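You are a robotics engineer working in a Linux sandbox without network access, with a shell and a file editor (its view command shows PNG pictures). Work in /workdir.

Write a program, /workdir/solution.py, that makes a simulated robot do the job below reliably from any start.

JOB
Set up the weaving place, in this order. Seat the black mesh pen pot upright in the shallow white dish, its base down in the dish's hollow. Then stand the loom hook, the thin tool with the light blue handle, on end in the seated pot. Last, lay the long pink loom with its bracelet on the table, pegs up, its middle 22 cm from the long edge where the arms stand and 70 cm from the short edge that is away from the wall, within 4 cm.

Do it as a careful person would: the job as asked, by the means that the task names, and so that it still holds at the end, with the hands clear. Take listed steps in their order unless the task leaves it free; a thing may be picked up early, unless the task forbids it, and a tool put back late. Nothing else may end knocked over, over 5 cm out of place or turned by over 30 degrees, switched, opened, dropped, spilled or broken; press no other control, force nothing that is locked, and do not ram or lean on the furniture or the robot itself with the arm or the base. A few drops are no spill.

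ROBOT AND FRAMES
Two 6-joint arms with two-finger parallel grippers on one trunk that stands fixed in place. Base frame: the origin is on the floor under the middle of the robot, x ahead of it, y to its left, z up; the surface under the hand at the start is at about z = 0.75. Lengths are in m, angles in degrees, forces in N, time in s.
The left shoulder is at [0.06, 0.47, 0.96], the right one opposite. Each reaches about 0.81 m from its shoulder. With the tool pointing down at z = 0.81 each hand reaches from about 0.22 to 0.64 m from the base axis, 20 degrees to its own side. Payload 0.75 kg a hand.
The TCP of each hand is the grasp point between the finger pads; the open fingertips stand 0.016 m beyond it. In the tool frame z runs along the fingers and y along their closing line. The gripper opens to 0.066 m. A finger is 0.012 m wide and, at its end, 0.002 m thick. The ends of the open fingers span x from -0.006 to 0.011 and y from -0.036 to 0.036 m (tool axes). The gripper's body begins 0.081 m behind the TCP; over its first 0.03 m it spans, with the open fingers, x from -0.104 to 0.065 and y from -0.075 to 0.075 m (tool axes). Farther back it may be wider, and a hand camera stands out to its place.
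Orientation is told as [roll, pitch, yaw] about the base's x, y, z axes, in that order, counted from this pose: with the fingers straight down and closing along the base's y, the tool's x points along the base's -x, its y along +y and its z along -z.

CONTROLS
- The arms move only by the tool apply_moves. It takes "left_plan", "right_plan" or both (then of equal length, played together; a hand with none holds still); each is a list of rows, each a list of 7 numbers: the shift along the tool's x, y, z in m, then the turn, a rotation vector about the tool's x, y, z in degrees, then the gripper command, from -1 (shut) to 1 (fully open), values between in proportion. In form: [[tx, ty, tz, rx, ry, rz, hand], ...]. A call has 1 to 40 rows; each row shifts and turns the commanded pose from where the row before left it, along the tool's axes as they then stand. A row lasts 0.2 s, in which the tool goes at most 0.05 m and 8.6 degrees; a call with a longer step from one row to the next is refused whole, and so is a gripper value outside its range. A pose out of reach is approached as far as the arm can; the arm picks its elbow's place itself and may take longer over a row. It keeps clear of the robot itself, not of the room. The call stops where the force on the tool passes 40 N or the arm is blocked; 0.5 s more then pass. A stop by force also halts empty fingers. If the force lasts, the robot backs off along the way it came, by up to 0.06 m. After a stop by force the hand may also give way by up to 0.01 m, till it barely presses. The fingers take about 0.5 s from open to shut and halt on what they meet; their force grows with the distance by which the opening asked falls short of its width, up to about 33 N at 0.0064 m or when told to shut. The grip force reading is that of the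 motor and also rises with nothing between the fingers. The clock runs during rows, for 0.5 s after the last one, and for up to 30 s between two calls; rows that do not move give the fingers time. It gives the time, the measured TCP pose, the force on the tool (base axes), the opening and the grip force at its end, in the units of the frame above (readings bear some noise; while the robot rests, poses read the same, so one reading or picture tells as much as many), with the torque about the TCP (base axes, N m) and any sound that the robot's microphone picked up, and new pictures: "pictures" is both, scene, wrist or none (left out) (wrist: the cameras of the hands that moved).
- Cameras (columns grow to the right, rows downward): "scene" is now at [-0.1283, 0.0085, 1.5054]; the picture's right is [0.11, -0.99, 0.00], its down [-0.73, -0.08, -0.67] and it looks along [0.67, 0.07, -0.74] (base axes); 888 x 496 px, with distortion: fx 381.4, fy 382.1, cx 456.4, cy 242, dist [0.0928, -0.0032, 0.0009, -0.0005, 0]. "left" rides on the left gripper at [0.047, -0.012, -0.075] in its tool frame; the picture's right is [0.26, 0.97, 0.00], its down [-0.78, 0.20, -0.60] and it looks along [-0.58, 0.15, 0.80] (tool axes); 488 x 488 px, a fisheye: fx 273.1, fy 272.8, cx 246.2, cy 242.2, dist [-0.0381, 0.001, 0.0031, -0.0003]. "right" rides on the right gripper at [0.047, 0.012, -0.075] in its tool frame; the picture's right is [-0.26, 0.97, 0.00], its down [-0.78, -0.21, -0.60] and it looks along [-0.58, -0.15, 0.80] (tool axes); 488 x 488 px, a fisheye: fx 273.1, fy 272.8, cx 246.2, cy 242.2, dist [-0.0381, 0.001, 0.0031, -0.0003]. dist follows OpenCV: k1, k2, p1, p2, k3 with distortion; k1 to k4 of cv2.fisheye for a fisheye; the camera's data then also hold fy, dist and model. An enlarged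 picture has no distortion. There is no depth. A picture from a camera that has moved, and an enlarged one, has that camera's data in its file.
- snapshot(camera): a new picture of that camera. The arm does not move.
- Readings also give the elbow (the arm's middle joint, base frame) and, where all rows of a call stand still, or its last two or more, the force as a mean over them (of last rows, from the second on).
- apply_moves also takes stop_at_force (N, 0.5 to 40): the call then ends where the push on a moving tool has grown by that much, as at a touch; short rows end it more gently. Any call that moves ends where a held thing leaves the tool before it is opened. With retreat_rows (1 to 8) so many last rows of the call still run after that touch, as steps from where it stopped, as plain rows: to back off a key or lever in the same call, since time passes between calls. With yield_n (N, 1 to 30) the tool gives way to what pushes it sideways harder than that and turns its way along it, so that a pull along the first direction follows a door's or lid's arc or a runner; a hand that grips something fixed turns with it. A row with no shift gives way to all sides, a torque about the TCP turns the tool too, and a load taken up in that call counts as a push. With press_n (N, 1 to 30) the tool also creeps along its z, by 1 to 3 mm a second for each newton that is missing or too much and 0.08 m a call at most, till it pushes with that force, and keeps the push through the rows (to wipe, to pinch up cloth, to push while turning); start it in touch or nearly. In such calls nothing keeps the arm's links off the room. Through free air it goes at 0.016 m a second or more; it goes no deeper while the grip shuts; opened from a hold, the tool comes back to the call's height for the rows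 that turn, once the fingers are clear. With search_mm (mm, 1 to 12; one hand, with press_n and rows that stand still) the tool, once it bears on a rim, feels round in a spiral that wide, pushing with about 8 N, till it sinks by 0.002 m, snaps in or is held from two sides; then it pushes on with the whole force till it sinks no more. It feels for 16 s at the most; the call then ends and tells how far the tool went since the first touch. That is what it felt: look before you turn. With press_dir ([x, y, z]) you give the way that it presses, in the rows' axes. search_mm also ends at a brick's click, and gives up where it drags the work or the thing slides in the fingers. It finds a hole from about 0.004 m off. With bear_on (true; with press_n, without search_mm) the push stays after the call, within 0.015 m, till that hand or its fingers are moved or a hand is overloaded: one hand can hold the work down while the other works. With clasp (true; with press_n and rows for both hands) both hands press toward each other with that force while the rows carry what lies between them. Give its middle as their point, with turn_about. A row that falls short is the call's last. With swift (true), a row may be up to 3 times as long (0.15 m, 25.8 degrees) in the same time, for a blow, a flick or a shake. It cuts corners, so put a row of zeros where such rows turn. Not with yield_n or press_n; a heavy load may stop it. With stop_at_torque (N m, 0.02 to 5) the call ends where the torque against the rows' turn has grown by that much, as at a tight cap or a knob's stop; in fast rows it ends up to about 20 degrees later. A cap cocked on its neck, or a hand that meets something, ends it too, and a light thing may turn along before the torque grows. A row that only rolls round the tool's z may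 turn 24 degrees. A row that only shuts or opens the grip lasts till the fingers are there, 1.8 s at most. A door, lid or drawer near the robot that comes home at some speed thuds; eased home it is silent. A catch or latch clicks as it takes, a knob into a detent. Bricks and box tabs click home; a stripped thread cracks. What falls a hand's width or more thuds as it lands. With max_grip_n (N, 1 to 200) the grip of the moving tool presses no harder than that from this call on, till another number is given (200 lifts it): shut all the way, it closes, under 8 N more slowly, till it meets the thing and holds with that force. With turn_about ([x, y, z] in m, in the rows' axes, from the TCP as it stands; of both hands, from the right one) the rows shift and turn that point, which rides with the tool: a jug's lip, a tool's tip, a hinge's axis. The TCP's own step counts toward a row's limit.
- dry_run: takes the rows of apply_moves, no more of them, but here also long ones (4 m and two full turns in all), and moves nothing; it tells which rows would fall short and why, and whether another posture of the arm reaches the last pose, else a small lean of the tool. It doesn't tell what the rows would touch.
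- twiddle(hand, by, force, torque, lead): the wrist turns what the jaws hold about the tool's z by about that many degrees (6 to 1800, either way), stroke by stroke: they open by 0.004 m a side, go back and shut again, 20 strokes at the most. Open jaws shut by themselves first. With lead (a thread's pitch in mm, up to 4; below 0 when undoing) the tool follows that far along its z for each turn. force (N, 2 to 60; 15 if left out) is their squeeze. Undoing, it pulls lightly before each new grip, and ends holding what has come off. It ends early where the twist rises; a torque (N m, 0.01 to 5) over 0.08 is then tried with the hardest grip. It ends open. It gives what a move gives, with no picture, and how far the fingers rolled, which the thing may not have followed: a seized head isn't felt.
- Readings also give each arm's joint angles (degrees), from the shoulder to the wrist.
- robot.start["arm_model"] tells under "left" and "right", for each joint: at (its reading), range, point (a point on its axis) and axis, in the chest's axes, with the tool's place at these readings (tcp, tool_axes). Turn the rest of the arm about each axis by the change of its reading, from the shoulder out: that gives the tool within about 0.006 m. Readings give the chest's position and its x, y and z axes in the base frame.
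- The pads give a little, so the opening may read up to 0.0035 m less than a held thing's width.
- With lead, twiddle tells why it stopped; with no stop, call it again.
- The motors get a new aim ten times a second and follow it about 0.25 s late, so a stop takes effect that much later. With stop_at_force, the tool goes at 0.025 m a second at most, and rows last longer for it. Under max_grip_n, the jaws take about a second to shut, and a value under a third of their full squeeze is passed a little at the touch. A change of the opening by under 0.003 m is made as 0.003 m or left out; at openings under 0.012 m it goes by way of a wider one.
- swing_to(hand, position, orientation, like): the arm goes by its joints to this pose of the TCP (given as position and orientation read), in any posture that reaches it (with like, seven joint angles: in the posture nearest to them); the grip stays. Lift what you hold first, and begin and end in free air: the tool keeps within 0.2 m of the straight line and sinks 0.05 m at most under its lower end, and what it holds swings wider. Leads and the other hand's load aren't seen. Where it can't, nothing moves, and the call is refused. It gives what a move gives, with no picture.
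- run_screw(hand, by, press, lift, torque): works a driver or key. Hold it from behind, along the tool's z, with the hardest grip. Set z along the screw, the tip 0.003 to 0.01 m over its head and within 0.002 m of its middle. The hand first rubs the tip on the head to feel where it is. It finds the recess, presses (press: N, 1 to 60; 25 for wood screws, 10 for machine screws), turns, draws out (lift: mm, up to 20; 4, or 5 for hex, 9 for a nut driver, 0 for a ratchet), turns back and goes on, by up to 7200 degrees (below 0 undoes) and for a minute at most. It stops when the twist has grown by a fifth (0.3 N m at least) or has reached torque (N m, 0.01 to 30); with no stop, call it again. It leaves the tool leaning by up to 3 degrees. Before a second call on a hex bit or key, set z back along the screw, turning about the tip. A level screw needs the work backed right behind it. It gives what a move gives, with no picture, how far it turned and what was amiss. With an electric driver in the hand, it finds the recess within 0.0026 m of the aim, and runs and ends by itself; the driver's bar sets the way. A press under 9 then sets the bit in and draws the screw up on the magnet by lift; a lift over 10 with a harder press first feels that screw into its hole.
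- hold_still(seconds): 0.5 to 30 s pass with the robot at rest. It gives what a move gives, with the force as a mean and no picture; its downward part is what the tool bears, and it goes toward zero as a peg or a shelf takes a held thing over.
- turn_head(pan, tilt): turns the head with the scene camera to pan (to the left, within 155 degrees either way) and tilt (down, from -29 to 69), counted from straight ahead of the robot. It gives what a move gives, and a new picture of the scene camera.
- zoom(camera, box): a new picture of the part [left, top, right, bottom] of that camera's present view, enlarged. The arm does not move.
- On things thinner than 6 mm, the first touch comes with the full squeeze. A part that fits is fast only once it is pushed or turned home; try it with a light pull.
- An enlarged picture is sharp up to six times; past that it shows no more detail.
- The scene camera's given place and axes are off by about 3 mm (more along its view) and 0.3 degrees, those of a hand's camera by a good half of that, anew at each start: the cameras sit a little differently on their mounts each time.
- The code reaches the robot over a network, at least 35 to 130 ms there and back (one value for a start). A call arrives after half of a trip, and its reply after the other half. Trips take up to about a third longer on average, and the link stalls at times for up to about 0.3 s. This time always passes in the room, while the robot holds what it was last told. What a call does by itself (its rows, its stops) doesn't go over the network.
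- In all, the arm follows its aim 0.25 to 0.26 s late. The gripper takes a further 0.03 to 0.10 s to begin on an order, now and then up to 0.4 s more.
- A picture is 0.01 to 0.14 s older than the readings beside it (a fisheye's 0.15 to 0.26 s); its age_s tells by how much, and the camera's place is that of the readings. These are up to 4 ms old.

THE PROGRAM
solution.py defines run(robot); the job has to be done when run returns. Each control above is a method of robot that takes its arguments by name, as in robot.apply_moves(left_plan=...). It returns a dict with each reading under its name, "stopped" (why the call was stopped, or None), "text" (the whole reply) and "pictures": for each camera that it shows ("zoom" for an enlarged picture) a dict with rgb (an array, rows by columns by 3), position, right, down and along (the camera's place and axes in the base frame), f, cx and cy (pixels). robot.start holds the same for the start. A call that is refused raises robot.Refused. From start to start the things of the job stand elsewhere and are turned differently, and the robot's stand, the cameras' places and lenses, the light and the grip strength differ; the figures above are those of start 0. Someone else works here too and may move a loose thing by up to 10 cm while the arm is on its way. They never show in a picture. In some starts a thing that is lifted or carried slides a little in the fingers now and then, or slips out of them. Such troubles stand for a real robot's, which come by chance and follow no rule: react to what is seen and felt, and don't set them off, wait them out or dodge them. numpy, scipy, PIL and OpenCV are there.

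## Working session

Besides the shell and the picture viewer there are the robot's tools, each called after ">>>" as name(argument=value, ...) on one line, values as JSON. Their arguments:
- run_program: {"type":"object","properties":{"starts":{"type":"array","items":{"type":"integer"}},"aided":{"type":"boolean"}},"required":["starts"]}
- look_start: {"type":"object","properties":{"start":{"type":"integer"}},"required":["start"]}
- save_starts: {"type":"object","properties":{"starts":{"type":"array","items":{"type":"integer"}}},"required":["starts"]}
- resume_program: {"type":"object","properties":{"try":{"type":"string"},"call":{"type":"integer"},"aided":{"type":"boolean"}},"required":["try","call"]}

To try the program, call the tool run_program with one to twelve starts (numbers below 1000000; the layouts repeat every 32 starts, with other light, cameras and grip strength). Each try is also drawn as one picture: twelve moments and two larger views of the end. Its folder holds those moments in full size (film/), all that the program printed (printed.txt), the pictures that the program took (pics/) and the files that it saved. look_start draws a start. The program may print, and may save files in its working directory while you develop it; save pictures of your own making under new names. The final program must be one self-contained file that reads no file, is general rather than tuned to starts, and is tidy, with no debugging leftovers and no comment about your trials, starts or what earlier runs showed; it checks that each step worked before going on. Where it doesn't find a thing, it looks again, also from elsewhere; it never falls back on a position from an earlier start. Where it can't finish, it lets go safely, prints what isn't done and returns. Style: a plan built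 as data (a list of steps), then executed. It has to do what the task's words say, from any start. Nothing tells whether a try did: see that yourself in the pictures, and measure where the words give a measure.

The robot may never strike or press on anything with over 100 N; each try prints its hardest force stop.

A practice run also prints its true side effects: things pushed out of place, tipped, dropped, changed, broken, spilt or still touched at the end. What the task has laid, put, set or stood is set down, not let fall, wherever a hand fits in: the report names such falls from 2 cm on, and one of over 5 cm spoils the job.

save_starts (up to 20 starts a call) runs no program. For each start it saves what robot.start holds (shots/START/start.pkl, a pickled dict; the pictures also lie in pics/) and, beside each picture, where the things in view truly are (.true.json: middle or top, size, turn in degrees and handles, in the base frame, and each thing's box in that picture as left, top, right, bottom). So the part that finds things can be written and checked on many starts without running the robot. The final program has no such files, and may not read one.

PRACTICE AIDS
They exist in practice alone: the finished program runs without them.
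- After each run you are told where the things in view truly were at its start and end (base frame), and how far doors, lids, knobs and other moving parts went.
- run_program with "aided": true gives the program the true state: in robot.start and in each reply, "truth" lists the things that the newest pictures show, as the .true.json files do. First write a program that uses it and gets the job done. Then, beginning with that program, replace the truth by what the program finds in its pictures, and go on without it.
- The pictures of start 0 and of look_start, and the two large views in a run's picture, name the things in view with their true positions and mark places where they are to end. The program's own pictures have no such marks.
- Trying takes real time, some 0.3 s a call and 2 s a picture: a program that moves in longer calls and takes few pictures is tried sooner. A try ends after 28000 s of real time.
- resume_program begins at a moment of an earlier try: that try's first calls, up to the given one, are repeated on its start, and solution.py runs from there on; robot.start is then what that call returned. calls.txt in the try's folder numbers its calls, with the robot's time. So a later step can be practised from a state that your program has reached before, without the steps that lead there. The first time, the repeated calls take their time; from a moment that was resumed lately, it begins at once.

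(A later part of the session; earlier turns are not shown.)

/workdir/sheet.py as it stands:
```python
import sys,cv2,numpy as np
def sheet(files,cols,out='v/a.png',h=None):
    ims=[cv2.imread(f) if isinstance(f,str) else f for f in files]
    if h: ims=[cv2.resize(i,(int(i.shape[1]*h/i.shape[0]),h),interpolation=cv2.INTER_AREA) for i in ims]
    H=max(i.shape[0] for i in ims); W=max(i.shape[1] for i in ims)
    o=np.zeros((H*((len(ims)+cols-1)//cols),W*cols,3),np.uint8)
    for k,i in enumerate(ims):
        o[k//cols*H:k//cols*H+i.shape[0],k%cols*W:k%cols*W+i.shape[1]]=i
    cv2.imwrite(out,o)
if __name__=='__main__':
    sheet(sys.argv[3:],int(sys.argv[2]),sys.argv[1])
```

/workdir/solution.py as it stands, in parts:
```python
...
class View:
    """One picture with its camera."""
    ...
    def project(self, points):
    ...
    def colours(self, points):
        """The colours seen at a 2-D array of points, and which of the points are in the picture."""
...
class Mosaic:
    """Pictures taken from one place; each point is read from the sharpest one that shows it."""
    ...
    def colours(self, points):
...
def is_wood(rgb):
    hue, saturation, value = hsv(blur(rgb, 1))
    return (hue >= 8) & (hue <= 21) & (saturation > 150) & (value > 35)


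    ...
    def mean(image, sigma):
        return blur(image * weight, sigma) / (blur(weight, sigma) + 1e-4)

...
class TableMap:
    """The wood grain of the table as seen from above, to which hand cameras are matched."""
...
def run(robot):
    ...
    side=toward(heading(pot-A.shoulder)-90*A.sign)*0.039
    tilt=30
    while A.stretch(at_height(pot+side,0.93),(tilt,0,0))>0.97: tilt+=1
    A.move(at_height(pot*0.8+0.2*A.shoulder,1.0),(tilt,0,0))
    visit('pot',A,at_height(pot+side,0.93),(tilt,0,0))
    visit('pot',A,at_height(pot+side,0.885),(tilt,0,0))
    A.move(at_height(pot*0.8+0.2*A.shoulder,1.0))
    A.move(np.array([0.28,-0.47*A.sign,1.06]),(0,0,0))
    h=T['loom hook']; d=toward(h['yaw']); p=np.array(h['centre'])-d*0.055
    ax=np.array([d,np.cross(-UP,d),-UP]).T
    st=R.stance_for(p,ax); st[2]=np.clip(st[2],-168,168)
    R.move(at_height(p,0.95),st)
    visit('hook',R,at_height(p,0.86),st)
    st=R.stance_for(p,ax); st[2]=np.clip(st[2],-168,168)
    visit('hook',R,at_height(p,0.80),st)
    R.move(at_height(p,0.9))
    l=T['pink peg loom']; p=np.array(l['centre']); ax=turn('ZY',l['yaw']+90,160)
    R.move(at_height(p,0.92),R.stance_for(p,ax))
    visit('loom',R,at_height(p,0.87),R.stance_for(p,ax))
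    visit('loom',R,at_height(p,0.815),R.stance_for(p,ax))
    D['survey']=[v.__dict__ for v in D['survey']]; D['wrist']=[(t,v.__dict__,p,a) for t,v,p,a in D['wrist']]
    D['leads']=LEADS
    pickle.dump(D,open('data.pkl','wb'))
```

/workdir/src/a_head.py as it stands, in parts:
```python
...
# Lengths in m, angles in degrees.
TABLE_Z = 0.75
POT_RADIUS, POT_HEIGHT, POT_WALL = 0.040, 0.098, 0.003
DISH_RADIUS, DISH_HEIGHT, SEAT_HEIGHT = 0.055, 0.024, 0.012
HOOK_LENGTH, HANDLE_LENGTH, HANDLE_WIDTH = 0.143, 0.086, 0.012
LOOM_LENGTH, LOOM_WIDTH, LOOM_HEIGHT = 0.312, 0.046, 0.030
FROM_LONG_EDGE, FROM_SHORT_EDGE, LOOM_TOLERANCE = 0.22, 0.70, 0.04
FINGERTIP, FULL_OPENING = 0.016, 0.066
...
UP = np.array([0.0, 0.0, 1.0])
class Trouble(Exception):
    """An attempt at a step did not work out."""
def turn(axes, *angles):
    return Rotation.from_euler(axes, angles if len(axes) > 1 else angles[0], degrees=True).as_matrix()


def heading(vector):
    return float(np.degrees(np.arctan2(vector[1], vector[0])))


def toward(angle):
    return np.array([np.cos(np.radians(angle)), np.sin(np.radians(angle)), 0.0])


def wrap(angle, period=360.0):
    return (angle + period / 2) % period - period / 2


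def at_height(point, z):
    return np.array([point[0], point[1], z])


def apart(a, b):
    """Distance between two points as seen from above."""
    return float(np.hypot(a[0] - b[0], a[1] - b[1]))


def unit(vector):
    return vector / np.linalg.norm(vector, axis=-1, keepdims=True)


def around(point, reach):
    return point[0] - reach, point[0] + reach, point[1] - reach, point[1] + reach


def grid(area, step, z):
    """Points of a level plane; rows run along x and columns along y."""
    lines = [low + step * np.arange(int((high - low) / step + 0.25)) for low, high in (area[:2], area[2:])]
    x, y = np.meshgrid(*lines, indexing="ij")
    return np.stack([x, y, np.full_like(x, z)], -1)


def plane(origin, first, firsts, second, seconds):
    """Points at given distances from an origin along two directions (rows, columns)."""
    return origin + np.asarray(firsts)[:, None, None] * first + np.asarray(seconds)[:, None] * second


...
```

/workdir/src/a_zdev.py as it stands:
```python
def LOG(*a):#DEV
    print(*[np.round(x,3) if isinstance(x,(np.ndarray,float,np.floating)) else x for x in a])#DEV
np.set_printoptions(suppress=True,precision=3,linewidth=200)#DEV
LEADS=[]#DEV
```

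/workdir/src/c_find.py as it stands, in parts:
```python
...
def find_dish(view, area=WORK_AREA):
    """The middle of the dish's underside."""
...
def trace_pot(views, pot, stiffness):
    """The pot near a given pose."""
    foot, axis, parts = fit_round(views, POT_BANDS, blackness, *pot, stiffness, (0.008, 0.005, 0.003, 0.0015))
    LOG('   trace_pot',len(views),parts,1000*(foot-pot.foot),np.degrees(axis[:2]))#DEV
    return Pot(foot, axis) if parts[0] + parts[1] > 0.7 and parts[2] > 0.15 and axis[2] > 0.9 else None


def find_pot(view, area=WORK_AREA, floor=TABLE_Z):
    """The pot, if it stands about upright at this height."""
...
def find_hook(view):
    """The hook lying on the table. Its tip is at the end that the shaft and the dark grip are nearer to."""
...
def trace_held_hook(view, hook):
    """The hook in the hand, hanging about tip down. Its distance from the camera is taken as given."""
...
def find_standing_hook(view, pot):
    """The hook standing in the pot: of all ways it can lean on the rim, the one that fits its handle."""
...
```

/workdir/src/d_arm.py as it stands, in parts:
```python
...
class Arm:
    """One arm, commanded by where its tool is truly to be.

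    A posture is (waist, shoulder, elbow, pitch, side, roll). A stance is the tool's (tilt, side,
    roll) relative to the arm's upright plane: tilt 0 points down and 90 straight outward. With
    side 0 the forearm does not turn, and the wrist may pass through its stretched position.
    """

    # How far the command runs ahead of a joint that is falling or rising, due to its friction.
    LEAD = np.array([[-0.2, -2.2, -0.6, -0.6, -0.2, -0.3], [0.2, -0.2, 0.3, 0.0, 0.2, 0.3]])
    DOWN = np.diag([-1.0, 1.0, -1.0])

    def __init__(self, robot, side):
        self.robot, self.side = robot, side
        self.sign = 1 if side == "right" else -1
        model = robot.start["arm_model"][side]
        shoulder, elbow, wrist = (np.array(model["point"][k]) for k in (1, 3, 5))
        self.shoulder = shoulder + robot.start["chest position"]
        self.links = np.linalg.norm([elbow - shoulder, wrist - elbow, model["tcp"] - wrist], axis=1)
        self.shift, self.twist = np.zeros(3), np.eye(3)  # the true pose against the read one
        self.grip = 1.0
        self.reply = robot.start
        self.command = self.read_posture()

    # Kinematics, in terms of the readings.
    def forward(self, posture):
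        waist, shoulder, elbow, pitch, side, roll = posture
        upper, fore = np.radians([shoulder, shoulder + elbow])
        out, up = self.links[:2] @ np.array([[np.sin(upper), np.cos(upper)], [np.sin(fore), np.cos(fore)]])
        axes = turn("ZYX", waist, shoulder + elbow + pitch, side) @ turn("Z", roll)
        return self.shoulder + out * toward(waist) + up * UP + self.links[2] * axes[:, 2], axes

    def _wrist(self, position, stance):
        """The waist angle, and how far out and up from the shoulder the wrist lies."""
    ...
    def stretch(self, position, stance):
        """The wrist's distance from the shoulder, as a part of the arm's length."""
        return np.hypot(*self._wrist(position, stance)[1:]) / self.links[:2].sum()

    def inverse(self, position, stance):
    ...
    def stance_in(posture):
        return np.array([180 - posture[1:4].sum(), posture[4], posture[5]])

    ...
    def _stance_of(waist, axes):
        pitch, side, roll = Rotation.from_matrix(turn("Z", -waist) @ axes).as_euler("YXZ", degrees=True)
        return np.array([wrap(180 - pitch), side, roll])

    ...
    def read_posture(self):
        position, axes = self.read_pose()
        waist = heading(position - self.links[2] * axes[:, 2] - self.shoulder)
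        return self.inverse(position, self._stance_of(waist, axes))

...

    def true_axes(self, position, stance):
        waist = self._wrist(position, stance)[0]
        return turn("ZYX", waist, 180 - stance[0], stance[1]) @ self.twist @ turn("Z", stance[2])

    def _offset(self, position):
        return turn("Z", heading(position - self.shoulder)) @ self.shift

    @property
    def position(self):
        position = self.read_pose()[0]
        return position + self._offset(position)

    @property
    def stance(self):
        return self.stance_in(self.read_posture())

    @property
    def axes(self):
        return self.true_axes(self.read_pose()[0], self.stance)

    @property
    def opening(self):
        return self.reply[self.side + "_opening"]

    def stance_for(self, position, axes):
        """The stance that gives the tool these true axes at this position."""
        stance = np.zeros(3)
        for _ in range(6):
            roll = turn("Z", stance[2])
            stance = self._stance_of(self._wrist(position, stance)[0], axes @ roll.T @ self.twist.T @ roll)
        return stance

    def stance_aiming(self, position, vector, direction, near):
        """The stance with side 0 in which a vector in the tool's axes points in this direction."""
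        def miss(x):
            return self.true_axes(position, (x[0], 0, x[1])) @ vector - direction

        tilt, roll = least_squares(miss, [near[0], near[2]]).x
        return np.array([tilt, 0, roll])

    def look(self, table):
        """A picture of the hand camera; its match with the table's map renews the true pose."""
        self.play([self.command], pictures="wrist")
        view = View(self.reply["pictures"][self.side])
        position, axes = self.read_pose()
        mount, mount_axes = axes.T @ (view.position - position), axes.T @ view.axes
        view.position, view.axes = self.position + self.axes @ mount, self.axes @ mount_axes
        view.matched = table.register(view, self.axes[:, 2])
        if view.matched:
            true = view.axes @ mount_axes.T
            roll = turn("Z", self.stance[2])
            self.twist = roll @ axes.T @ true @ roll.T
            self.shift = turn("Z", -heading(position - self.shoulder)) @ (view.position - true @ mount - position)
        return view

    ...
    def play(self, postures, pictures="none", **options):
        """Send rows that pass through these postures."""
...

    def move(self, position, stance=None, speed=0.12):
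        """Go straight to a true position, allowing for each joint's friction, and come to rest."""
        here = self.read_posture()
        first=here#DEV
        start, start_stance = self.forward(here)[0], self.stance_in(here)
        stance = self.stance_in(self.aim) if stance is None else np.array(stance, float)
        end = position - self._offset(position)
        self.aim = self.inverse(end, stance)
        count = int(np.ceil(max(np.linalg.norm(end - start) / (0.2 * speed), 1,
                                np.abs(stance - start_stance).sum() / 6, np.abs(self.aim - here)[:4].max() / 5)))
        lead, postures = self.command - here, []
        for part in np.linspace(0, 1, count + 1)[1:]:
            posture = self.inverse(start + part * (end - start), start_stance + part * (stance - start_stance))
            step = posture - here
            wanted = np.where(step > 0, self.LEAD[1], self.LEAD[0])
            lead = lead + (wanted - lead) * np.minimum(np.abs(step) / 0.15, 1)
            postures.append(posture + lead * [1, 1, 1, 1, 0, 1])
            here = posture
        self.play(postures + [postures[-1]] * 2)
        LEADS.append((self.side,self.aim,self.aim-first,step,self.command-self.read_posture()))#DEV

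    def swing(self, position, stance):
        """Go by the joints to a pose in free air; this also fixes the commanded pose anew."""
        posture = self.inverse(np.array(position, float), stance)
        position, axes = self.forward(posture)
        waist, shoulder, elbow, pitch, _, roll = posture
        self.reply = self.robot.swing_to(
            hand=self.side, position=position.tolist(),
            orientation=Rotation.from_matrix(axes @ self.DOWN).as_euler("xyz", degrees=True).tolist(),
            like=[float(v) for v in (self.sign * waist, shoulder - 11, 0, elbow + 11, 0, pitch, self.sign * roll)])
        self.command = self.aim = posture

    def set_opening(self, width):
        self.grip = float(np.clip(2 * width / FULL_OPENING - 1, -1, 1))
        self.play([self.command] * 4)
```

```bash
cd /workdir && python - <<'E'
s=open('src/d_arm.py').read()
s=s.replace('''    # How far the command runs ahead of a joint that is falling or rising, due to its friction.
    LEAD = np.array([[-0.2, -2.2, -0.6, -0.6, -0.2, -0.3], [0.2, -0.2, 0.3, 0.0, 0.2, 0.3]])
    DOWN = np.diag([-1.0, 1.0, -1.0])
''','''    DOWN = np.diag([-1.0, 1.0, -1.0])
    ROLL_LIMIT = 170
''')
s=s.replace('''        self.grip = 1.0
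        self.reply = robot.start
        self.command = self.read_posture()
''','''        self.extra_lead = np.zeros((2, 6))
        self.grip, self.way_back = 1.0, []  # way_back: poses that return what it holds
        self.reply = robot.start
        self.command = self.aim = self.read_posture()
''')
s=s.replace('''    def stance_for(self, position, axes):
        """The stance that gives the tool these true axes at this position."""
        stance = np.zeros(3)
        for _ in range(6):
            roll = turn("Z", stance[2])
            stance = self._stance_of(self._wrist(position, stance)[0], axes @ roll.T @ self.twist.T @ roll)
        return stance
''','''    @property
    def holding(self):
        return self.grip == -1 and self.opening > 0.001

    def stance_for(self, position, axes):
        """The stance that gives the tool these true axes at this position, as far as the roll can."""
        stance = np.zeros(3)
        for _ in range(6):
            roll = turn("Z", stance[2])
            stance = self._stance_of(self._wrist(position, stance)[0], axes @ roll.T @ self.twist.T @ roll)
        nearest = self.aim[5] + wrap(stance[2] - self.aim[5])
        stance[2] = np.clip(nearest if abs(nearest) < 185 else stance[2], -self.ROLL_LIMIT, self.ROLL_LIMIT)
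        return stance
''')
a=s.index('    def stance_aiming'); b=s.index('    def look(')
s=s[:a]+'''    def pose_placing(self, held, wanted):
        """The pose, with side 0, that brings a point and a direction of the tool to the wanted ones."""
        position, stance = wanted[0], np.array([45.0, 0, 0])
        for _ in range(4):
            stance[::2] = least_squares(lambda x: self.true_axes(position, (x[0], 0, x[1])) @ held[1] - wanted[1],
                                        stance[::2]).x
            position = wanted[0] - self.true_axes(position, stance) @ held[0]
        return position, stance

    def to_tool(self, thing):
        return type(thing)(self.axes.T @ (thing[0] - self.position), self.axes.T @ thing[1])

    def from_tool(self, thing):
        return type(thing)(self.position + self.axes @ thing[0], self.axes @ thing[1])

'''+s[b:]
s=s.replace('''        if view.matched:
            true''','''        LOG('   look',self.side,view.matched,1000*self.shift,Rotation.from_matrix(self.twist).as_rotvec(degrees=True))#DEV
        if view.matched:
            true''')
a=s.index('    def move('); b=s.index('    def swing(')
s=s[:a]+'''    def _leads(self, posture):
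        """How far the command runs ahead of each joint as it falls and as it rises, due to friction."""
        position, axes = self.forward(posture)
        out = apart(position - 0.8 * self.links[2] * axes[:, 2], self.shoulder)
        return self.extra_lead + [[-0.15, 0.39 - 6.5 * out, -0.87, -0.32, 0, -0.2],
                                  [0.15, 0.3 - 1.2 * out, 0.07, 0.32, 0, 0.2]]

    def move(self, position, stance=None, speed=0.12, touch=False):
        """Go straight to a true position and come to rest; a move without a touch refines the leads."""
        here = self.read_posture()
        here[4] = self.command[4]
        first=here#DEV
        start, start_stance = self.forward(here)[0], self.stance_in(here)
        stance = self.stance_in(self.aim) if stance is None else np.array(stance, float)
        end = position - self._offset(position)
        self.aim = self.inverse(end, stance)
        count = int(np.ceil(max(np.linalg.norm(end - start) / (0.2 * speed), 1,
                                np.abs(stance - start_stance).sum() / 6, np.abs(self.aim - here)[:4].max() / 5)))
        lead, run, postures = self.command - here, np.zeros(6), []
        for part in np.linspace(0, 1, count + 1)[1:]:
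            posture = self.inverse(start + part * (end - start), start_stance + part * (stance - start_stance))
            step, here = posture - here, posture
            run = np.where(step * run > 0, run + step, step)
            lead = lead + (np.choose(run > 0, self._leads(posture)) - lead) * np.minimum(np.abs(run) / 0.15, 1)
            postures.append(posture + lead)
        self.play(postures + [postures[-1]] * 2)
        if not touch:
            short = np.clip(self.aim - self.read_posture(), -0.6, 0.6) * (np.abs(run) > 0.15) * [1, 1, 1, 1, 0, 1]
            self.extra_lead[(run > 0).astype(int), range(6)] += short
        LEADS.append((self.side,self.aim,run,touch,self.command-self.read_posture()))#DEV
        LOG('   move',self.side,position,stance.round(1),'err',(1000*(self.position-position)).round(1),(self.stance-stance).round(1),'open',self.opening)#DEV

    def reach(self, position, stance=None, tolerance=0.002):
        for _ in range(3):
            self.move(position, stance)
            if np.linalg.norm(self.position - position) < tolerance:
                break

'''+s[b:]
s+='''    def rise(self, z):
        """Go up to this height, drawing in toward the shoulder if the reach demands it."""
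        position, stance = at_height(self.position, z), self.stance_in(self.aim)
        while self.stretch(position, stance) > 0.97:
            position -= 0.01 * toward(heading(position - self.shoulder))
        if self.position[2] < z:
            self.move(position)

    def park(self):
        self.rise(TRAVEL_Z)
        self.swing(self.shoulder + [0.22, 0, 0.1], (0, 0, 0))


'''
s=s.replace('''        self.play([self.command] * 4)


    def rise''','''        self.play([self.command] * 4)

    def rise''')
open('src/d_arm.py','w').write(s)
s=open('src/a_head.py').read()
s=s.replace("TABLE_Z = 0.75\n","TABLE_Z, TRAVEL_Z = 0.75, 0.99\n")
open('src/a_head.py','w').write(s)
E
cat > src/e_job.py <<'E'
# ---------------------------------------------------------------- the workplace

class Workplace:
    """The robot at the table, and what it last saw there."""

    GAZES = ((0, 50), (-8, 54), (8, 46))
    LOOKOUTS = (("right", 0.40, -0.33), ("right", 0.50, -0.15), ("left", 0.48, 0.12))

    def __init__(self, robot):
        self.robot = robot
        self.arms = {side: Arm(robot, side) for side in ("left", "right")}
        self.misses = 0
        self.scene = self.mosaic = self.table = self.dish = self.pot = None

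    def survey(self):
        """With the arms out of the way, map the table; after a miss, from another head pose."""
        for arm in self.arms.values():
            arm.park()
        self.robot.turn_head(*(), **dict(zip(("pan", "tilt"), self.GAZES[self.misses % len(self.GAZES)])))
        self.robot.hold_still(seconds=0.5)
        self.scene = View(self.robot.snapshot(camera="scene")["pictures"]["scene"])
        tiles = [self.zoom(xs + ys, TABLE_Z, TABLE_Z + 0.03)
                 for xs in ((0.2, 0.5), (0.48, 0.86)) for ys in ((-0.66, -0.1), (-0.12, 0.44))]
        self.mosaic = Mosaic([self.scene] + tiles)
        self.table = TableMap(self.mosaic)

    def zoom(self, area, low, high):
        pixels = self.scene.project([[x, y, z] for x in area[:2] for y in area[2:] for z in (low, high)])
        box = np.clip([pixels.min(0), pixels.max(0) + 1], 0, self.scene.rgb.shape[1::-1])
        return View(self.robot.zoom(camera="scene", box=box.astype(int).ravel().tolist())["pictures"]["zoom"])

    def find(self, name, finder):
        """Look for a thing in the survey, and failing that through the hand cameras."""
        found = finder(self.mosaic)
        for side, x, y in self.LOOKOUTS:
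            if found is not None:
                return found
            arm = self.arms[side]
            arm.move(np.array([x, y, TRAVEL_Z]), (30, 0, 0))
            view = arm.look(self.table)
            found = finder(view) if view.matched else None
            arm.park()
        if found is None:
            self.misses += 1
            raise Trouble(f"the {name} is not to be seen")
        return found

    def nearer_arm(self, point):
        return min(self.arms.values(), key=lambda arm: apart(point, arm.shoulder))

    def take(self, arm, name, thing, grasp, trace, opening, heights):
        """Come down on a thing, looking again at each height, and shut the fingers on it."""
        position, stance = grasp(thing)
        arm.grip = 2 * opening / FULL_OPENING - 1
        arm.move(at_height(position + 0.15 * (arm.shoulder - position), TRAVEL_Z), stance, speed=0.2)
        for height in heights:
            arm.move(position + height * UP, stance)
            view = arm.look(self.table)
            if not view.matched and height == heights[0]:
                raise Trouble("the hand camera does not recognise the table")
            thing = trace(view, thing)
            if thing is None:
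                raise Trouble(f"the {name} is no longer where it was")
            position, stance = grasp(thing)
        arm.reach(position + heights[-1] * UP * 0.8, stance)
        arm.move(position + 0.006 * UP, stance, speed=0.06)
        arm.move(position, stance, speed=0.03, touch=True)
        TRUTH(arm,'before closing',position)#DEV
        arm.set_opening(0)
        LOG('   closed',arm.opening,arm.reply[arm.side+'_gripper_force'])#DEV
        if not arm.holding:
            raise Trouble(f"the fingers missed the {name}")
        return thing

    def let_go(self, arm, clearance=0.012):
        arm.way_back = []
        arm.set_opening(arm.opening + 2 * clearance)

    def recover(self):
        """Put back what a hand still holds, and open the fingers."""
        for arm in self.arms.values():
            try:
                while arm.holding and arm.way_back:
                    arm.move(*arm.way_back.pop(), speed=0.08, touch=True)
            except (Trouble, self.robot.Refused) as trouble:
                print(f"While putting back: {trouble}")
            if arm.grip == -1:
                self.let_go(arm)


# ---------------------------------------------------------------- the pot

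def locate_pot(view, dish):
    pot = find_pot(view)
    if pot is not None and apart(pot.foot, dish) < DISH_RADIUS:
        return trace_pot([view], Pot(at_height(dish, TABLE_Z + SEAT_HEIGHT), UP), KNOWN_HEIGHT) or pot
    return pot


def pot_is_seated(place):
    place.dish = place.find("dish", find_dish)
    place.pot = place.find("pot", lambda view: locate_pot(view, place.dish))
    LOG('   seated?',1000*(place.pot.foot-place.dish),np.degrees(place.pot.axis[:2]))#DEV
    return apart(place.pot.foot, place.dish) < 0.007 and place.pot.axis[2] > np.cos(np.radians(6))


def seat_pot(place):
    """Pinch the pot's rim on the side away from the head camera, and set it into the dish."""
    pot, dish, arm, lift = place.pot, place.dish, place.nearer_arm(place.pot.foot), 0.045

    def grasp(pot, tilt):
        down = turn("Y", tilt) @ UP
        foot = (POT_HEIGHT - 0.008) * down + [0, arm.sign * (POT_RADIUS - POT_WALL / 2), 0]
        return arm.pose_placing((foot, -down), pot)

    def closeup(pot):
        return place.zoom(around(pot.foot, 0.08), TABLE_Z, pot.foot[2] + POT_HEIGHT + 0.01)

    def measure(held):
        view, pot = arm.look(place.table), arm.from_tool(held)
        zoom = closeup(pot)
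        pot = trace_pot([zoom, view], pot, FREE) if view.matched else trace_pot([zoom], pot, KNOWN_HEIGHT)
        TRUTH(arm,'held pot',pot and pot.foot+0.049*pot.axis,'pen pot')#DEV
        if pot is None:
            raise Trouble("the pot does not hang in the fingers as it should")
        return arm.to_tool(pot), zoom

    rim = at_height(pot.foot, TABLE_Z + POT_HEIGHT + 0.06)
    tilt = next((tilt for tilt in range(30, 70) if arm.stretch(rim, (tilt, 0, 0)) < 0.95), 70)
    pot = place.take(arm, "pot", pot, lambda pot: grasp(pot, tilt),
                     lambda view, pot: trace_pot([closeup(pot), view], pot, FREE), 0.036, (0.08, 0.045))
    held, home = arm.to_tool(pot), (arm.position, arm.stance_in(arm.aim))
    arm.way_back = [home, (home[0] + lift * UP, home[1])]
    arm.move(*arm.way_back[-1], speed=0.06)
    held, _ = measure(held)
    for _ in range(4):
        arm.move(*arm.pose_placing(held, (dish + lift * UP, UP)), speed=0.08)
        held, zoom = measure(held)
        seen = find_dish(zoom, around(dish, 0.02))
        if seen is None:
            seen = find_dish(place.zoom(around(dish, 0.18), TABLE_Z, TABLE_Z + DISH_HEIGHT), around(dish, 0.12))
        if seen is None:
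            raise Trouble("the dish is no longer where it was")
        dish = seen
        if apart(arm.from_tool(held).foot, dish) < 0.015:
            break
    else:
        raise Trouble("the pot did not get over the dish")
    arm.reach(*arm.pose_placing(held, (dish + (DISH_HEIGHT + 0.002) * UP, UP)))
    held, _ = measure(held)
    arm.reach(*arm.pose_placing(held, (dish + (SEAT_HEIGHT + 0.007) * UP, UP)), tolerance=0.0015)
    arm.move(*arm.pose_placing(held, (dish + (SEAT_HEIGHT - 0.002) * UP, UP)), speed=0.03, touch=True)
    TRUTH(arm,'pot down',arm.from_tool(held).foot+0.049*UP,'pen pot')#DEV
    place.let_go(arm)
    arm.move(arm.position + 0.05 * UP, speed=0.08)


# ---------------------------------------------------------------- the hook

def hook_is_standing(place):
    view = place.zoom(around(place.pot.foot, 0.09), TABLE_Z, TABLE_Z + 0.17)
    return find_hook(place.mosaic) is None and find_standing_hook(view, place.pot) is not None


def stand_hook(place):
    """Take the hook near its butt, turn the hand level so that it hangs, and lower it into the pot."""
    hook, pot, from_butt = place.find("hook", find_hook), place.pot, 0.02
    arm = place.nearer_arm(hook.point)

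    def grasp(hook):
        position = at_height(hook.point + from_butt * hook.way, TABLE_Z + FINGERTIP + 0.0005)
        tilt = next((tilt for tilt in range(45) if arm.stretch(position + 0.1 * UP, (tilt, 0, 0)) < 0.96), 45)
        fingers = turn("ZY", heading(position - arm.shoulder), 180 - tilt) @ UP
        closing = unit(np.cross(fingers, hook.way))
        position += FINGERTIP * (-UP - fingers)
        return position, arm.stance_for(position, np.column_stack([np.cross(closing, fingers), closing, fingers]))

    def measure(held):
        hook = arm.from_tool(held)
        seen = trace_held_hook(place.zoom(around(hook.point, 0.07), hook.point[2] - 0.13, hook.point[2] + 0.03), hook)
        TRUTH(arm,'held hook by tool',hook.point+hook.way*HOOK_LENGTH/2,'loom hook')#DEV
        TRUTH(arm,'held hook seen',seen and seen.point+seen.way*HOOK_LENGTH/2,'loom hook')#DEV
        LOG('   ways',hook.way,seen and seen.way)#DEV
        if seen is None:
            raise Trouble("the hook does not hang in the fingers as it should")
        return arm.to_tool(seen)

    def tip_to(held, tip):
        return arm.pose_placing((held.point + HOOK_LENGTH * held.way, held.way), (tip, hanging))

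    hook = place.take(arm, "hook", hook, grasp, trace_hook, 0.028, (0.10, 0.04))
    held, home = arm.to_tool(hook), (arm.position, arm.stance_in(arm.aim))
    held = Bar(held.point * [1, 0, 1], unit(held.way * [1, 0, 1]))
    arm.way_back = [home, (home[0] + 0.09 * UP, home[1])]
    arm.move(*arm.way_back[-1], speed=0.08)

    # It is stood leaning to the side where the hand will not pass later.
    aside = toward(heading(pot.foot - arm.shoulder) + 90 * arm.sign)
    hanging = unit(-UP - 0.2 * aside)
    floor = pot.foot + 0.004 * UP - 0.008 * aside
    mouth = at_height(pot.foot, pot.foot[2] + POT_HEIGHT + 0.025)
    arm.way_back.append(tip_to(held, mouth + 0.1 * unit(at_height(hook.point - pot.foot, 0))))
    arm.move(*arm.way_back[-1])
    arm.move(*tip_to(held, mouth), speed=0.08)
    arm.way_back.append(tip_to(held, mouth))
    held = measure(held)
    arm.move(*tip_to(held, floor + 0.05 * UP), speed=0.08)
    held = measure(held)
    arm.move(*tip_to(held, floor + 0.012 * UP), speed=0.05)
    arm.move(*tip_to(held, floor), speed=0.02, touch=True)
    measure(held)#DEV
    place.let_go(arm)
    arm.move(arm.position - 0.075 * arm.axes[:, 2] + 0.015 * UP, speed=0.06)


# ---------------------------------------------------------------- the loom

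def loom_is_laid(place):
    place.loom, place.loom_place = place.find("loom", find_loom), place.find("table's corner", find_loom_place)
    LOG('   laid?',place.loom.point,place.loom_place,heading(place.loom.way))#DEV
    return apart(place.loom.point, place.loom_place) < LOOM_TOLERANCE - 0.01


def free_pose_near(view, loom, goal):
    """The pose for the loom, close to its goal, that best keeps it off the other things."""
    step, points = 0.002, grid(around(goal, 0.24), 0.002, TABLE_Z)
    along, across = np.moveaxis(np.abs((points - loom.point) @ np.array([loom.way, np.cross(UP, loom.way)]).T), -1, 0)
    free = is_wood(view.colours(points)[0]) | ((along < LOOM_LENGTH / 2 + 0.025) & (across < LOOM_WIDTH / 2 + 0.025))
    free = cv2.morphologyEx(free.astype(np.uint8), cv2.MORPH_CLOSE, np.ones((2, 2)))
    room = cv2.distanceTransform(free, cv2.DIST_L2, 5) * step

    def merit(pose):
        body = plane(pose.point, pose.way, np.linspace(-0.5, 0.5, 53) * LOOM_LENGTH,
                     np.cross(UP, pose.way), np.linspace(-0.5, 0.5, 7) * LOOM_WIDTH)
        rows, columns, _ = np.round((body - points[0, 0]) / step).astype(int).T
        gaps = room[rows, columns]
        return (min(gaps.min(), 0.022) - 0.5 * (gaps == 0).mean() - 0.6 * apart(pose.point, goal)
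                - 0.0003 * abs(wrap(heading(pose.way) - heading(loom.way))))

    spots = [spot for spot in grid(around(goal, 0.024), 0.004, TABLE_Z).reshape(-1, 3) if apart(spot, goal) < 0.023]
    return max((Bar(spot, turn("Z", angle) @ loom.way) for spot in spots for angle in range(-24, 25, 4)), key=merit)


def lay_loom(place):
    """Take the loom across the middle of its base and carry it low to its place."""
    arm, lift = place.nearer_arm(place.loom.point + place.loom_place - place.loom_place), 0.03
    loom = Bar(place.loom.point, place.loom.way * np.sign(place.loom.way @ (place.loom.point - arm.shoulder)))
    goal = free_pose_near(place.mosaic, loom, place.loom_place)
    LOG('   goal',1000*(goal.point-place.loom_place),heading(goal.way),heading(loom.way))#DEV

    def grasp(loom, lean, height=0.0):
        axes = turn("ZY", heading(loom.way), 180 - lean)
        position = loom.point + (0.001 + 0.006 * np.sin(np.radians(lean)) + height) * UP - FINGERTIP * axes[:, 2]
        return position, arm.stance_for(position, axes)

    lean = next((lean for lean in range(12, 45)
                 if max(arm.stretch(*grasp(pose, lean, 0.07)) for pose in (loom, goal)) < 0.95), 45)
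    loom = place.take(arm, "loom", loom, lambda loom: grasp(loom, lean), trace_loom, FULL_OPENING, (0.12, 0.06))
    if abs(arm.opening - LOOM_WIDTH) > 0.008:
        raise Trouble("the fingers did not shut on the loom's base")

    # The dish's rim may overhang the loom, which is then drawn out from under it first.
    side, to_dish = np.cross(UP, loom.way), place.dish - loom.point
    overlap = DISH_RADIUS + LOOM_WIDTH / 2 + 0.012 - abs(to_dish @ side)
    if overlap > 0 and abs(to_dish @ loom.way) < LOOM_LENGTH / 2 + DISH_RADIUS / 2:
        loom = Bar(loom.point - min(overlap, 0.025) * np.sign(to_dish @ side) * side, loom.way)
        arm.move(*grasp(loom, lean, 0.002), speed=0.03, touch=True)
    arm.way_back = [grasp(loom, lean), grasp(loom, lean, lift)]
    arm.move(*arm.way_back[-1], speed=0.05)
    arm.move(*grasp(goal, lean, lift), speed=0.08)
    arm.look(place.table)
    TRUTH(arm,'loom over goal',goal.point+(0.015+lift)*UP,'pink peg loom')#DEV
    arm.reach(*grasp(goal, lean, 0.012))
    arm.move(*grasp(goal, lean, -0.002), speed=0.03, touch=True)
    TRUTH(arm,'loom down',goal.point+0.015*UP,'pink peg loom')#DEV
    place.let_go(arm)
    arm.move(arm.position + 0.05 * UP, speed=0.08)


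# ---------------------------------------------------------------- the plan

Step = namedtuple("Step", "words act check")

PLAN = [
    Step("seat the pen pot in the dish", seat_pot, pot_is_seated),
    Step("stand the loom hook in the pot", stand_hook, hook_is_standing),
    Step("lay the loom in its place", lay_loom, loom_is_laid),
]
ROUNDS = 8#DEV


def run(robot):
    """Survey the table and work on the first step that does not hold, until all of them do."""
    place, done = Workplace(robot), 0
    for rounds_left in range(ROUNDS, -1, -1):
        try:
            place.survey()
            done = 0
            while done < len(PLAN) and PLAN[done].check(place):
                done += 1
            if done == len(PLAN) or not rounds_left:
                break
            print(f"Going to {PLAN[done].words}.")
            PLAN[done].act(place)
        except (Trouble, robot.Refused) as trouble:
            print(f"Trouble: {trouble}")
            place.recover()
    for step in PLAN[done:]:
        print(f"Not done: {step.words}.")
    pickle.dump(LEADS,open('leads.pkl','wb'))#DEV
E
cat >> src/a_zdev.py <<'E'
import pickle#DEV
def TRUTH(arm,tag,est,name=None):#DEV
    if 'truth' not in arm.robot.start or name is None or est is None: return#DEV
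    T={t['name']:t for t in arm.robot.snapshot(camera='scene')['truth']}#DEV
    if name in T: LOG('   TRUTH',tag,'est-true',(1000*(est-np.array(T[name]['centre']))).round(1),'tilt',T[name]['tilt'],'yaw',T[name]['yaw'],T[name]['foot_top_z'])#DEV
E
cat > build.sh <<'E'
#!/bin/bash
cd /workdir
if [ "$1" = final ]; then cat $(ls src/[a-y]_*.py | LC_ALL=C sort) | grep -v '#DEV' > solution.py; else cat $(ls src/[a-y]_*.py | LC_ALL=C sort) > solution.py; fi
python -c "import ast;ast.parse(open('/workdir/solution.py').read())" && wc -l solution.py
E
chmod +x build.sh; ./build.sh; sed -n '/def set_opening/,$p' src/d_arm.py
```

```text
1096 solution.py
    def set_opening(self, width):
        self.grip = float(np.clip(2 * width / FULL_OPENING - 1, -1, 1))
        self.play([self.command] * 4)

    def rise(self, z):
        """Go up to this height, drawing in toward the shoulder if the reach demands it."""
        position, stance = at_height(self.position, z), self.stance_in(self.aim)
        while self.stretch(position, stance) > 0.97:
            position -= 0.01 * toward(heading(position - self.shoulder))
        if self.position[2] < z:
            self.move(position)

    def park(self):
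        self.rise(TRAVEL_Z)
        self.swing(self.shoulder + [0.22, 0, 0.1], (0, 0, 0))
```

>>> run_program(starts=[0], aided=true)

```text
start 0: the program ran to its end; ended at 189 s after 146 calls; force stops 0; side effects: none; picture: runs/008_start0/film.png
truly, at the start (base frame, m): pen pot middle [0.542, -0.006, 0.799], turned -21.0 degrees; dish top [0.36, 0.025, 0.758], turned -90.0 degrees; loom hook middle [0.328, -0.369, 0.756], turned -74.0 degrees; pot top [0.542, -0.006, 0.754], turned -21.0 degrees; pink peg loom middle [0.37, -0.118, 0.765], turned -27.0 degrees; craft table top [0.58, -0.19, 0.75], turned -90.0 degrees; starburst bracelet middle [0.37, -0.12, 0.774], turned -27.0 degrees; loom band middle [0.421, -0.256, 0.764], turned -101.0 degrees; loom band middle [0.413, -0.26, 0.761], turned -88.0 degrees; loom band middle [0.446, -0.246, 0.757], turned -81.0 degrees; loom band middle [0.444, -0.25, 0.758], turned -80.0 degrees; loom band middle [0.425, -0.292, 0.754], turned -81.0 degrees; loom band middle [0.453, -0.283, 0.754], turned -80.0 degrees; loom band middle [0.463, -0.278, 0.753], turned -81.0 degrees; clear bead box middle [0.475, -0.295, 0.76], turned -80.0 degrees; rubber band middle [0.325, 0.102, 0.751]
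truly, at the end (base frame, m): pen pot middle [0.353, 0.027, 0.814], turned -17.0 degrees; dish top [0.353, 0.027, 0.758], turned -94.0 degrees; loom hook middle [0.307, -0.245, 0.786], turned -119.0 degrees; pot top [0.352, 0.029, 0.769], turned -17.0 degrees; pink peg loom middle [0.365, -0.12, 0.765], turned -26.0 degrees; craft table top [0.58, -0.19, 0.75], turned -90.0 degrees; pencil middle [0.33, -0.53, 0.753], turned 180.0 degrees; clay pendant middle [0.388, -0.524, 0.753], turned -30.0 degrees; bead bowl middle [0.385, 0.36, 0.773], turned -90.0 degrees; felt dauber middle [0.465, -0.49, 0.782], turned -90.0 degrees; clay pendant middle [0.37, -0.604, 0.753], turned -130.0 degrees; bead scale middle [0.45, 0.535, 0.759], turned 90.0 degrees; letter bead middle [0.441, -0.393, 0.755], turned -96.0 degrees; gel pot lid middle [0.375, -0.675, 0.775], turned 90.0 degrees; rubber band middle [0.436, -0.349, 0.753]; blue lid middle [0.535, 0.385, 0.813], turned -90.0 degrees
truly, parts that move: ink pad lid turns from 0 (shut) to 180 (open) degrees: 180 at the start, 180 to 180 on the way, 180 at the end; count key slides from 0 (shut) to 2 (open) mm: -0 at the start, -0 to -0 on the way, -0 at the end; bead box lid turns from 0 (shut) to 186 (open) degrees: 186 at the start, 186 to 186 on the way, 186 at the end; clear key slides from 0 (shut) to 2 (open) mm: -0 at the start, -0 to -0 on the way, -0 at the end
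 0.027
   trace_pot 1 [0.597 0.306 0.389] [-0.255  2.201  0.   ] [ 0.034 -1.793]
   trace_pot 1 [0.486 0.569 0.847] [0.95  1.902 0.   ] [-0.517 -1.882]
   seated? [ 0.95   1.902 12.   ] [-0.517 -1.882]
   hook votes -21.735 -20.153 0.088
Going to stand the loom hook in the pot.
   hook votes -21.735 -20.153 0.088
   move right [ 0.311 -0.244  0.99 ] [  0.3   2.4 -21.2] err [0.2 2.2 4.3] [ 0.5 -0.1  0.2] open 0.027
   move right [ 0.355 -0.204  0.866] [  0.3   2.4 -21.2] err [-1.6  1.7 -1.5] [ 0.  -0.3 -0.1] open 0.027
   look right True [-0.599  2.071  3.889] [-2.414  0.346  3.416]
Trouble: the hook is no longer where it was
   move right [ 0.354 -0.203  0.99 ] [  0.3   2.4 -21.2] err [1.1 0.  0.1] [-0.8  0.2  0.2] open 0.027
   trace_pot 1 [0.556 0.417 0.403] [-0.123  2.178  0.   ] [ 0.064 -1.711]
   trace_pot 1 [0.5   0.583 0.875] [0.98  1.843 0.   ] [-0.557 -1.868]
   seated? [ 0.98   1.843 12.   ] [-0.557 -1.868]
   hook votes -21.742 -20.164 0.088
Going to stand the loom hook in the pot.
   hook votes -21.742 -20.164 0.088
   move right [ 0.311 -0.244  0.99 ] [  0.3   2.5 -21.2] err [-2.7 -4.2 -2.8] [-0.4 -0.2 -0. ] open 0.027
   move right [ 0.355 -0.204  0.866] [  0.3   2.5 -21.2] err [-1.4 -0.6 -3.6] [-0.9 -0.1 -0.1] open 0.027
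   look right True [-0.688  1.756  4.223] [-2.459  0.358  3.431]
Trouble: the hook is no longer where it was
   move right [ 0.354 -0.204  0.99 ] [  0.3   2.5 -21.2] err [-1.6  1.   2.6] [0.2 0.2 0.3] open 0.027
   trace_pot 1 [0.542 0.333 0.403] [-0.343  2.158  0.   ] [ 0.103 -1.755]
   trace_pot 1 [0.528 0.611 0.847] [1.03 1.91 0.  ] [-0.531 -1.846]
   seated? [ 1.03  1.91 12.  ] [-0.531 -1.846]
   hook votes -21.736 -20.155 0.088
Going to stand the loom hook in the pot.
   hook votes -21.736 -20.155 0.088
   move right [ 0.311 -0.244  0.99 ] [  0.3   2.5 -21.2] err [-2.1 -1.  -0.6] [ 0.  -0.2  0.2] open 0.027
   move right [ 0.355 -0.204  0.866] [  0.3   2.5 -21.2] err [ 1.3 -0.4 -1.4] [-0.1 -0.1 -0.4] open 0.027
   look right True [-0.581  2.047  4.155] [-2.459  0.359  3.424]
Trouble: the hook is no longer where it was
   move right [ 0.357 -0.204  0.99 ] [  0.3   2.5 -21.2] err [2.3 1.8 1.4] [0.4 0.2 0.1] open 0.027
   trace_pot 1 [0.556 0.319 0.361] [-0.504  2.236  0.   ] [ 0.207 -1.764]
   trace_pot 1 [0.472 0.583 0.833] [0.944 1.898 0.   ] [-0.523 -1.921]
   seated? [ 0.944  1.898 12.   ] [-0.523 -1.921]
   hook votes -21.699 -20.16 0.088
Not done: stand the loom hook in the pot.
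Not done: lay the loom in its place.
```

```bash
cd /workdir && head -90 runs/008_start0/printed.txt; ls runs/008_start0/pics | head -60 | tr '\n' ' '
```

```text
   trace_pot 1 [0.361 0.653 0.778] [ 3.444 -0.698 -0.   ] [-1.331 -0.061]
   seated? [182.231 -31.039  -0.   ] [-1.331 -0.061]
Going to seat the pen pot in the dish.
   move right [ 0.493 -0.099  0.99 ] [34.   0.  -1.5] err [-1.1  0.8  0. ] [-0.1  0.1 -0.2] open 0.036
   move right [ 0.569 -0.033  0.921] [34.   0.  -1.5] err [-0.9 -0.7 -1.3] [-0.4 -0.1 -0. ] open 0.036
   look right True [0. 0. 0.] [0. 0. 0.]
   trace_pot 2 [0.611 0.944 0.778] [-1.027 -0.346  0.109] [0.064 0.215]
   move right [ 0.571 -0.032  0.885] [32.9  0.  -6.5] err [ 2.4 -0.8  2.6] [0.8 0.  0.1] open 0.036
   look right True [-3.024 -2.828  2.848] [-1.668  0.161  3.661]
   trace_pot 2 [0.792 0.889 0.736] [-0.184 -0.125  0.177] [0.097 0.254]
   move right [ 0.571 -0.033  0.876] [32.8  0.  -6.5] err [-2.  -1.  -4.7] [-0.8 -0.   0.1] open 0.036
   move right [ 0.571 -0.033  0.876] [32.8  0.  -6.5] err [1.6 2.3 7.9] [ 1.   0.1 -0.3] open 0.036
   move right [ 0.571 -0.033  0.876] [32.8  0.  -6.5] err [-0.5  0.2 -1.2] [ 0.   0.  -0.1] open 0.036
   move right [ 0.571 -0.033  0.846] [32.8  0.  -6.5] err [0.4 0.5 0.5] [ 0.   0.1 -0. ] open 0.036
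   move right [ 0.571 -0.033  0.84 ] [32.8  0.  -6.5] err [0.3 0.1 0.4] [ 0.   0.1 -0.1] open 0.036
   closed 0.004 33.5
   move right [ 0.572 -0.033  0.885] [32.8  0.  -6.5] err [-0.  -0.4 -2.4] [0.  0.1 0.1] open 0.002
   look right True [-2.791 -3.358  2.672] [-1.654  0.159  3.753]
   trace_pot 2 [0.514 0.528 0.611] [ 16.846   8.226 -13.346] [-6.327 -4.453]
   TRUTH held pot est-true [ 2.2  0.8 -0. ] tilt 7 yaw -32.0 [0.774, 0.885]
   move right [0.391 0.004 0.899] [25.2  0.  -5. ] err [-0.6 -1.4 -4.8] [-0.8  0.1  0.2] open 0.002
   look right True [-2.66  -3.447  2.668] [-1.676  0.178  3.78 ]
   trace_pot 2 [0.514 0.556 0.653] [-0.439 -0.2   -0.172] [0.488 0.638]
   TRUTH held pot est-true [2.4 1.  0. ] tilt 1 yaw -19.0 [0.791, 0.891]
   move right [0.384 0.006 0.88 ] [25.2  0.  -5.2] err [0.3 0.2 0.9] [-0.3  0.2 -0.3] open 0.002
   look right True [-2.66  -2.293  4.532] [-1.922  0.057  3.758]
   trace_pot 2 [0.458 0.472 0.528] [-0.306  0.457 -0.213] [-0.009  0.347]
   TRUTH held pot est-true [1.5 1.2 1.6] tilt 1 yaw -17.0 [0.775, 0.874]
   move right [0.384 0.006 0.873] [25.1  0.  -5.4] err [-0.7 -0.5 -0.2] [ 0.1  0.1 -0.2] open 0.002
   move right [0.384 0.006 0.864] [25.1  0.  -5.4] err [0.1 1.4 5.3] [ 0.5 -0.   0.1] open 0.002
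   TRUTH pot down est-true [2.3 1.9 0.4] tilt 1 yaw -17.0 [0.764, 0.864]
   move right [0.384 0.006 0.914] [25.1  0.  -5.4] err [4.  4.3 8.6] [ 1.  -0.2  0.2] open 0.026
   move right [0.388 0.011 0.99 ] [25.1  0.  -5.4] err [1.6 3.1 8.4] [ 1.3 -0.   0.1] open 0.026
   trace_pot 1 [0.569 0.306 0.389] [-0.419  2.226  0.   ] [ 0.179 -1.755]
   trace_pot 1 [0.486 0.556 0.833] [0.967 1.978 0.   ] [-0.517 -1.963]
   seated? [ 0.967  1.978 12.   ] [-0.517 -1.963]
   hook votes -19.832 -21.206 0.09
Going to stand the loom hook in the pot.
   hook votes -19.832 -21.206 0.09
   move right [ 0.278 -0.338  0.99 ] [ -0.1   1.9 -77.8] err [ 2.1  0.4 -0.3] [ 0.4 -0.1 -0.3] open 0.026
   move right [ 0.317 -0.315  0.866] [ -0.1   1.9 -77.8] err [-1.1 -0.6  0.5] [ 0.2  0.1 -0.1] open 0.026
   look right True [-3.156 -2.682  4.996] [-1.937  0.002  3.827]
   move right [ 0.317 -0.314  0.806] [  0.4   2.1 -77. ] err [ 1.2  0.6 -0.4] [-0.5 -0.1 -0.1] open 0.026
   look right True [-0.256  1.698  3.914] [-2.097  0.473  3.727]
   move right [ 0.316 -0.312  0.798] [  0.4   1.7 -77.2] err [ 0.9 -0.  -0. ] [0.2 0.2 0. ] open 0.026
   move right [ 0.316 -0.312  0.772] [  0.4   1.7 -77.2] err [-0.3  0.9 -0. ] [0.2 0.1 0.3] open 0.026
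   move right [ 0.316 -0.312  0.766] [  0.4   1.7 -77.2] err [-0.5 -0.1  2.9] [-0.   0.1  0.2] open 0.027
   closed 0.011 32.5
   move right [ 0.316 -0.313  0.859] [  0.4   1.7 -77.2] err [ 0.5 -0.9 -2.9] [-0.1  0.4  0.8] open 0.011
Trouble: the right arm stopped: out of reach
While putting back: the right arm stopped: out of reach
Trouble: the right arm stopped: out of reach
   move right [ 0.312 -0.185  0.99 ] [ 90.4   0.  -15.3] err [-0.4 -1.9  7.6] [ 1.2 -0.4  0.4] open 0.035
   trace_pot 1 [0.556 0.375 0.417] [-0.314  2.226  0.   ] [ 0.113 -1.755]
   trace_pot 1 [0.528 0.583 0.833] [1.004 1.945 0.   ] [-0.565 -1.91 ]
   seated? [ 1.004  1.945 12.   ] [-0.565 -1.91 ]
   hook votes -21.728 -20.148 0.088
Going to stand the loom hook in the pot.
   hook votes -21.728 -20.148 0.088
   move right [ 0.311 -0.244  0.99 ] [  0.4   1.7 -22.2] err [-2.3  0.1 -3.1] [-0.9 -0.1  0.5] open 0.027
   move right [ 0.355 -0.204  0.866] [  0.4   1.7 -22.2] err [-0.8 -0.5 -0.2] [-0.1 -0.1 -0.6] open 0.027
   look right True [0.023 0.355 3.456] [-1.701  0.502  4.019]
Trouble: the hook is no longer where it was
   move right [ 0.353 -0.204  0.99 ] [  0.4   1.7 -22.2] err [0.4 0.3 4.7] [ 0.6  0.1 -0.2] open 0.027
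   trace_pot 1 [0.556 0.375 0.403] [-0.242  2.132  0.   ] [ 0.069 -1.723]
   trace_pot 1 [0.528 0.597 0.847] [0.986 1.826 0.   ] [-0.526 -1.845]
   seated? [ 0.986  1.826 12.   ] [-0.526 -1.845]
   hook votes -21.682 -20.144 0.088
Going to stand the loom hook in the pot.
   hook votes -21.682 -20.144 0.088
   move right [ 0.311 -0.244  0.99 ] [  0.2   2.5 -21.8] err [-0.1  0.3 -0.6] [ 0.1 -0.1  0.4] open 0.027
   move right [ 0.355 -0.204  0.866] [  0.2   2.5 -21.8] err [-0.4  1.  -0.7] [-0.1  0.1 -0.1] open 0.027
   look right True [-0.508  1.989  4.198] [-2.451  0.321  3.404]
Trouble: the hook is no longer where it was
   move right [ 0.355 -0.203  0.99 ] [  0.2   2.5 -21.8] err [-0.3 -0.1 -2.2] [ 0.2  0.2 -0.1] open 0.027
   trace_pot 1 [0.597 0.306 0.389] [-0.255  2.201  0.   ] [ 0.034 -1.793]
   trace_pot 1 [0.486 0.569 0.847] [0.95  1.902 0.   ] [-0.517 -1.882]
   seated? [ 0.95   1.902 12.   ] [-0.517 -1.882]
   hook votes -21.735 -20.153 0.088
Going to stand the loom hook in the pot.
   hook votes -21.735 -20.153 0.088
   move right [ 0.311 -0.244  0.99 ] [  0.3   2.4 -21.2] err [0.2 2.2 4.3] [ 0.5 -0.1  0.2] open 0.027
   move right [ 0.355 -0.204  0.866] [  0.3   2.4 -21.2] err [-1.6  1.7 -1.5] [ 0.  -0.3 -0.1] open 0.027
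   look right True [-0.599  2.071  3.889] [-2.414  0.346  3.416]
Trouble: the hook is no longer where it was
   move right [ 0.354 -0.203  0.99 ] [  0.3   2.4 -21.2] err [1.1 0.  0.1] [-0.8  0.2  0.2] open 0.027
   trace_pot 1 [0.556 0.417 0.403] [-0.123  2.178  0.   ] [ 0.064 -1.711]
   trace_pot 1 [0.5   0.583 0.875] [0.98  1.843 0.   ] [-0.557 -1.868]
   seated? [ 0.98   1.843 12.   ] [-0.557 -1.868]
   hook votes -21.742 -20.164 0.088
000_left.json 000_left.png 000_right.json 000_right.png 000_scene.json 000_scene.png 003_scene.json 003_scene.png 005_scene.json 005_scene.png 006_zoom.json 006_zoom.png 007_zoom.json 007_zoom.png 008_zoom.json 008_zoom.png 009_zoom.json 009_zoom.png 013_right.json 013_right.png 014_zoom.json 014_zoom.png 017_right.json 017_right.png 018_zoom.json 018_zoom.png 028_right.json 028_right.png 029_zoom.json 029_zoom.png 030_scene.json 030_scene.png 032_right.json 032_right.png 033_zoom.json 033_zoom.png 034_scene.json 034_scene.png 036_right.json 036_right.png 037_zoom.json 037_zoom.png 038_scene.json 038_scene.png 041_scene.json 041_scene.png 048_scene.json 048_scene.png 050_scene.json 050_scene.png 051_zoom.json 051_zoom.png 052_zoom.json 052_zoom.png 053_zoom.json 053_zoom.png 054_zoom.json 054_zoom.png 055_zoom.json 055_zoom.png 
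```

View /workdir/runs/008_start0/film.png

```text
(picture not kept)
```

```bash
cd /workdir && P=runs/008_start0/pics; python sheet.py v/s.png 3 $P/017_right.png $P/028_right.png $P/036_right.png $P/018_zoom.png $P/029_zoom.png $P/037_zoom.png; sed -n 20,75p runs/008_start0/calls.txt | cut -c1-200
```

```text
20 24.9 s apply_moves
21 26.3 s apply_moves
22 28.0 s apply_moves
23 30.0 s apply_moves
24 30.8 s apply_moves
25 31.4 s zoom
26 31.9 s snapshot
27 35.3 s apply_moves
28 36.1 s apply_moves
29 36.8 s zoom
30 37.1 s snapshot
31 38.4 s apply_moves
32 39.2 s apply_moves
33 40.0 s zoom
34 40.3 s snapshot
35 41.5 s apply_moves
36 43.0 s apply_moves
37 43.1 s snapshot
38 44.7 s apply_moves
39 46.7 s apply_moves
40 47.6 s swing_to
41 49.2 s apply_moves
42 51.1 s swing_to
43 52.2 s turn_head
44 53.4 s hold_still
45 53.5 s snapshot
46 53.6 s zoom
47 53.7 s zoom
48 53.9 s zoom
49 54.0 s zoom
50 56.2 s zoom
51 62.4 s apply_moves
52 64.6 s apply_moves
53 65.4 s apply_moves
54 67.5 s apply_moves
55 68.3 s apply_moves
56 70.0 s apply_moves
57 71.6 s apply_moves
58 73.0 s apply_moves
59 74.6 s apply_moves
60 76.8 s apply_moves
61 80.5 s apply_moves
62 81.3 s apply_moves
63 83.0 s apply_moves
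64 83.8 s swing_to
65 84.6 s apply_moves
66 85.4 s swing_to
67 89.3 s apply_moves
68 93.2 s swing_to
69 94.3 s turn_head
70 95.4 s hold_still
71 95.5 s snapshot
72 95.6 s zoom
73 95.8 s zoom
74 95.9 s zoom
75 96.0 s zoom
```

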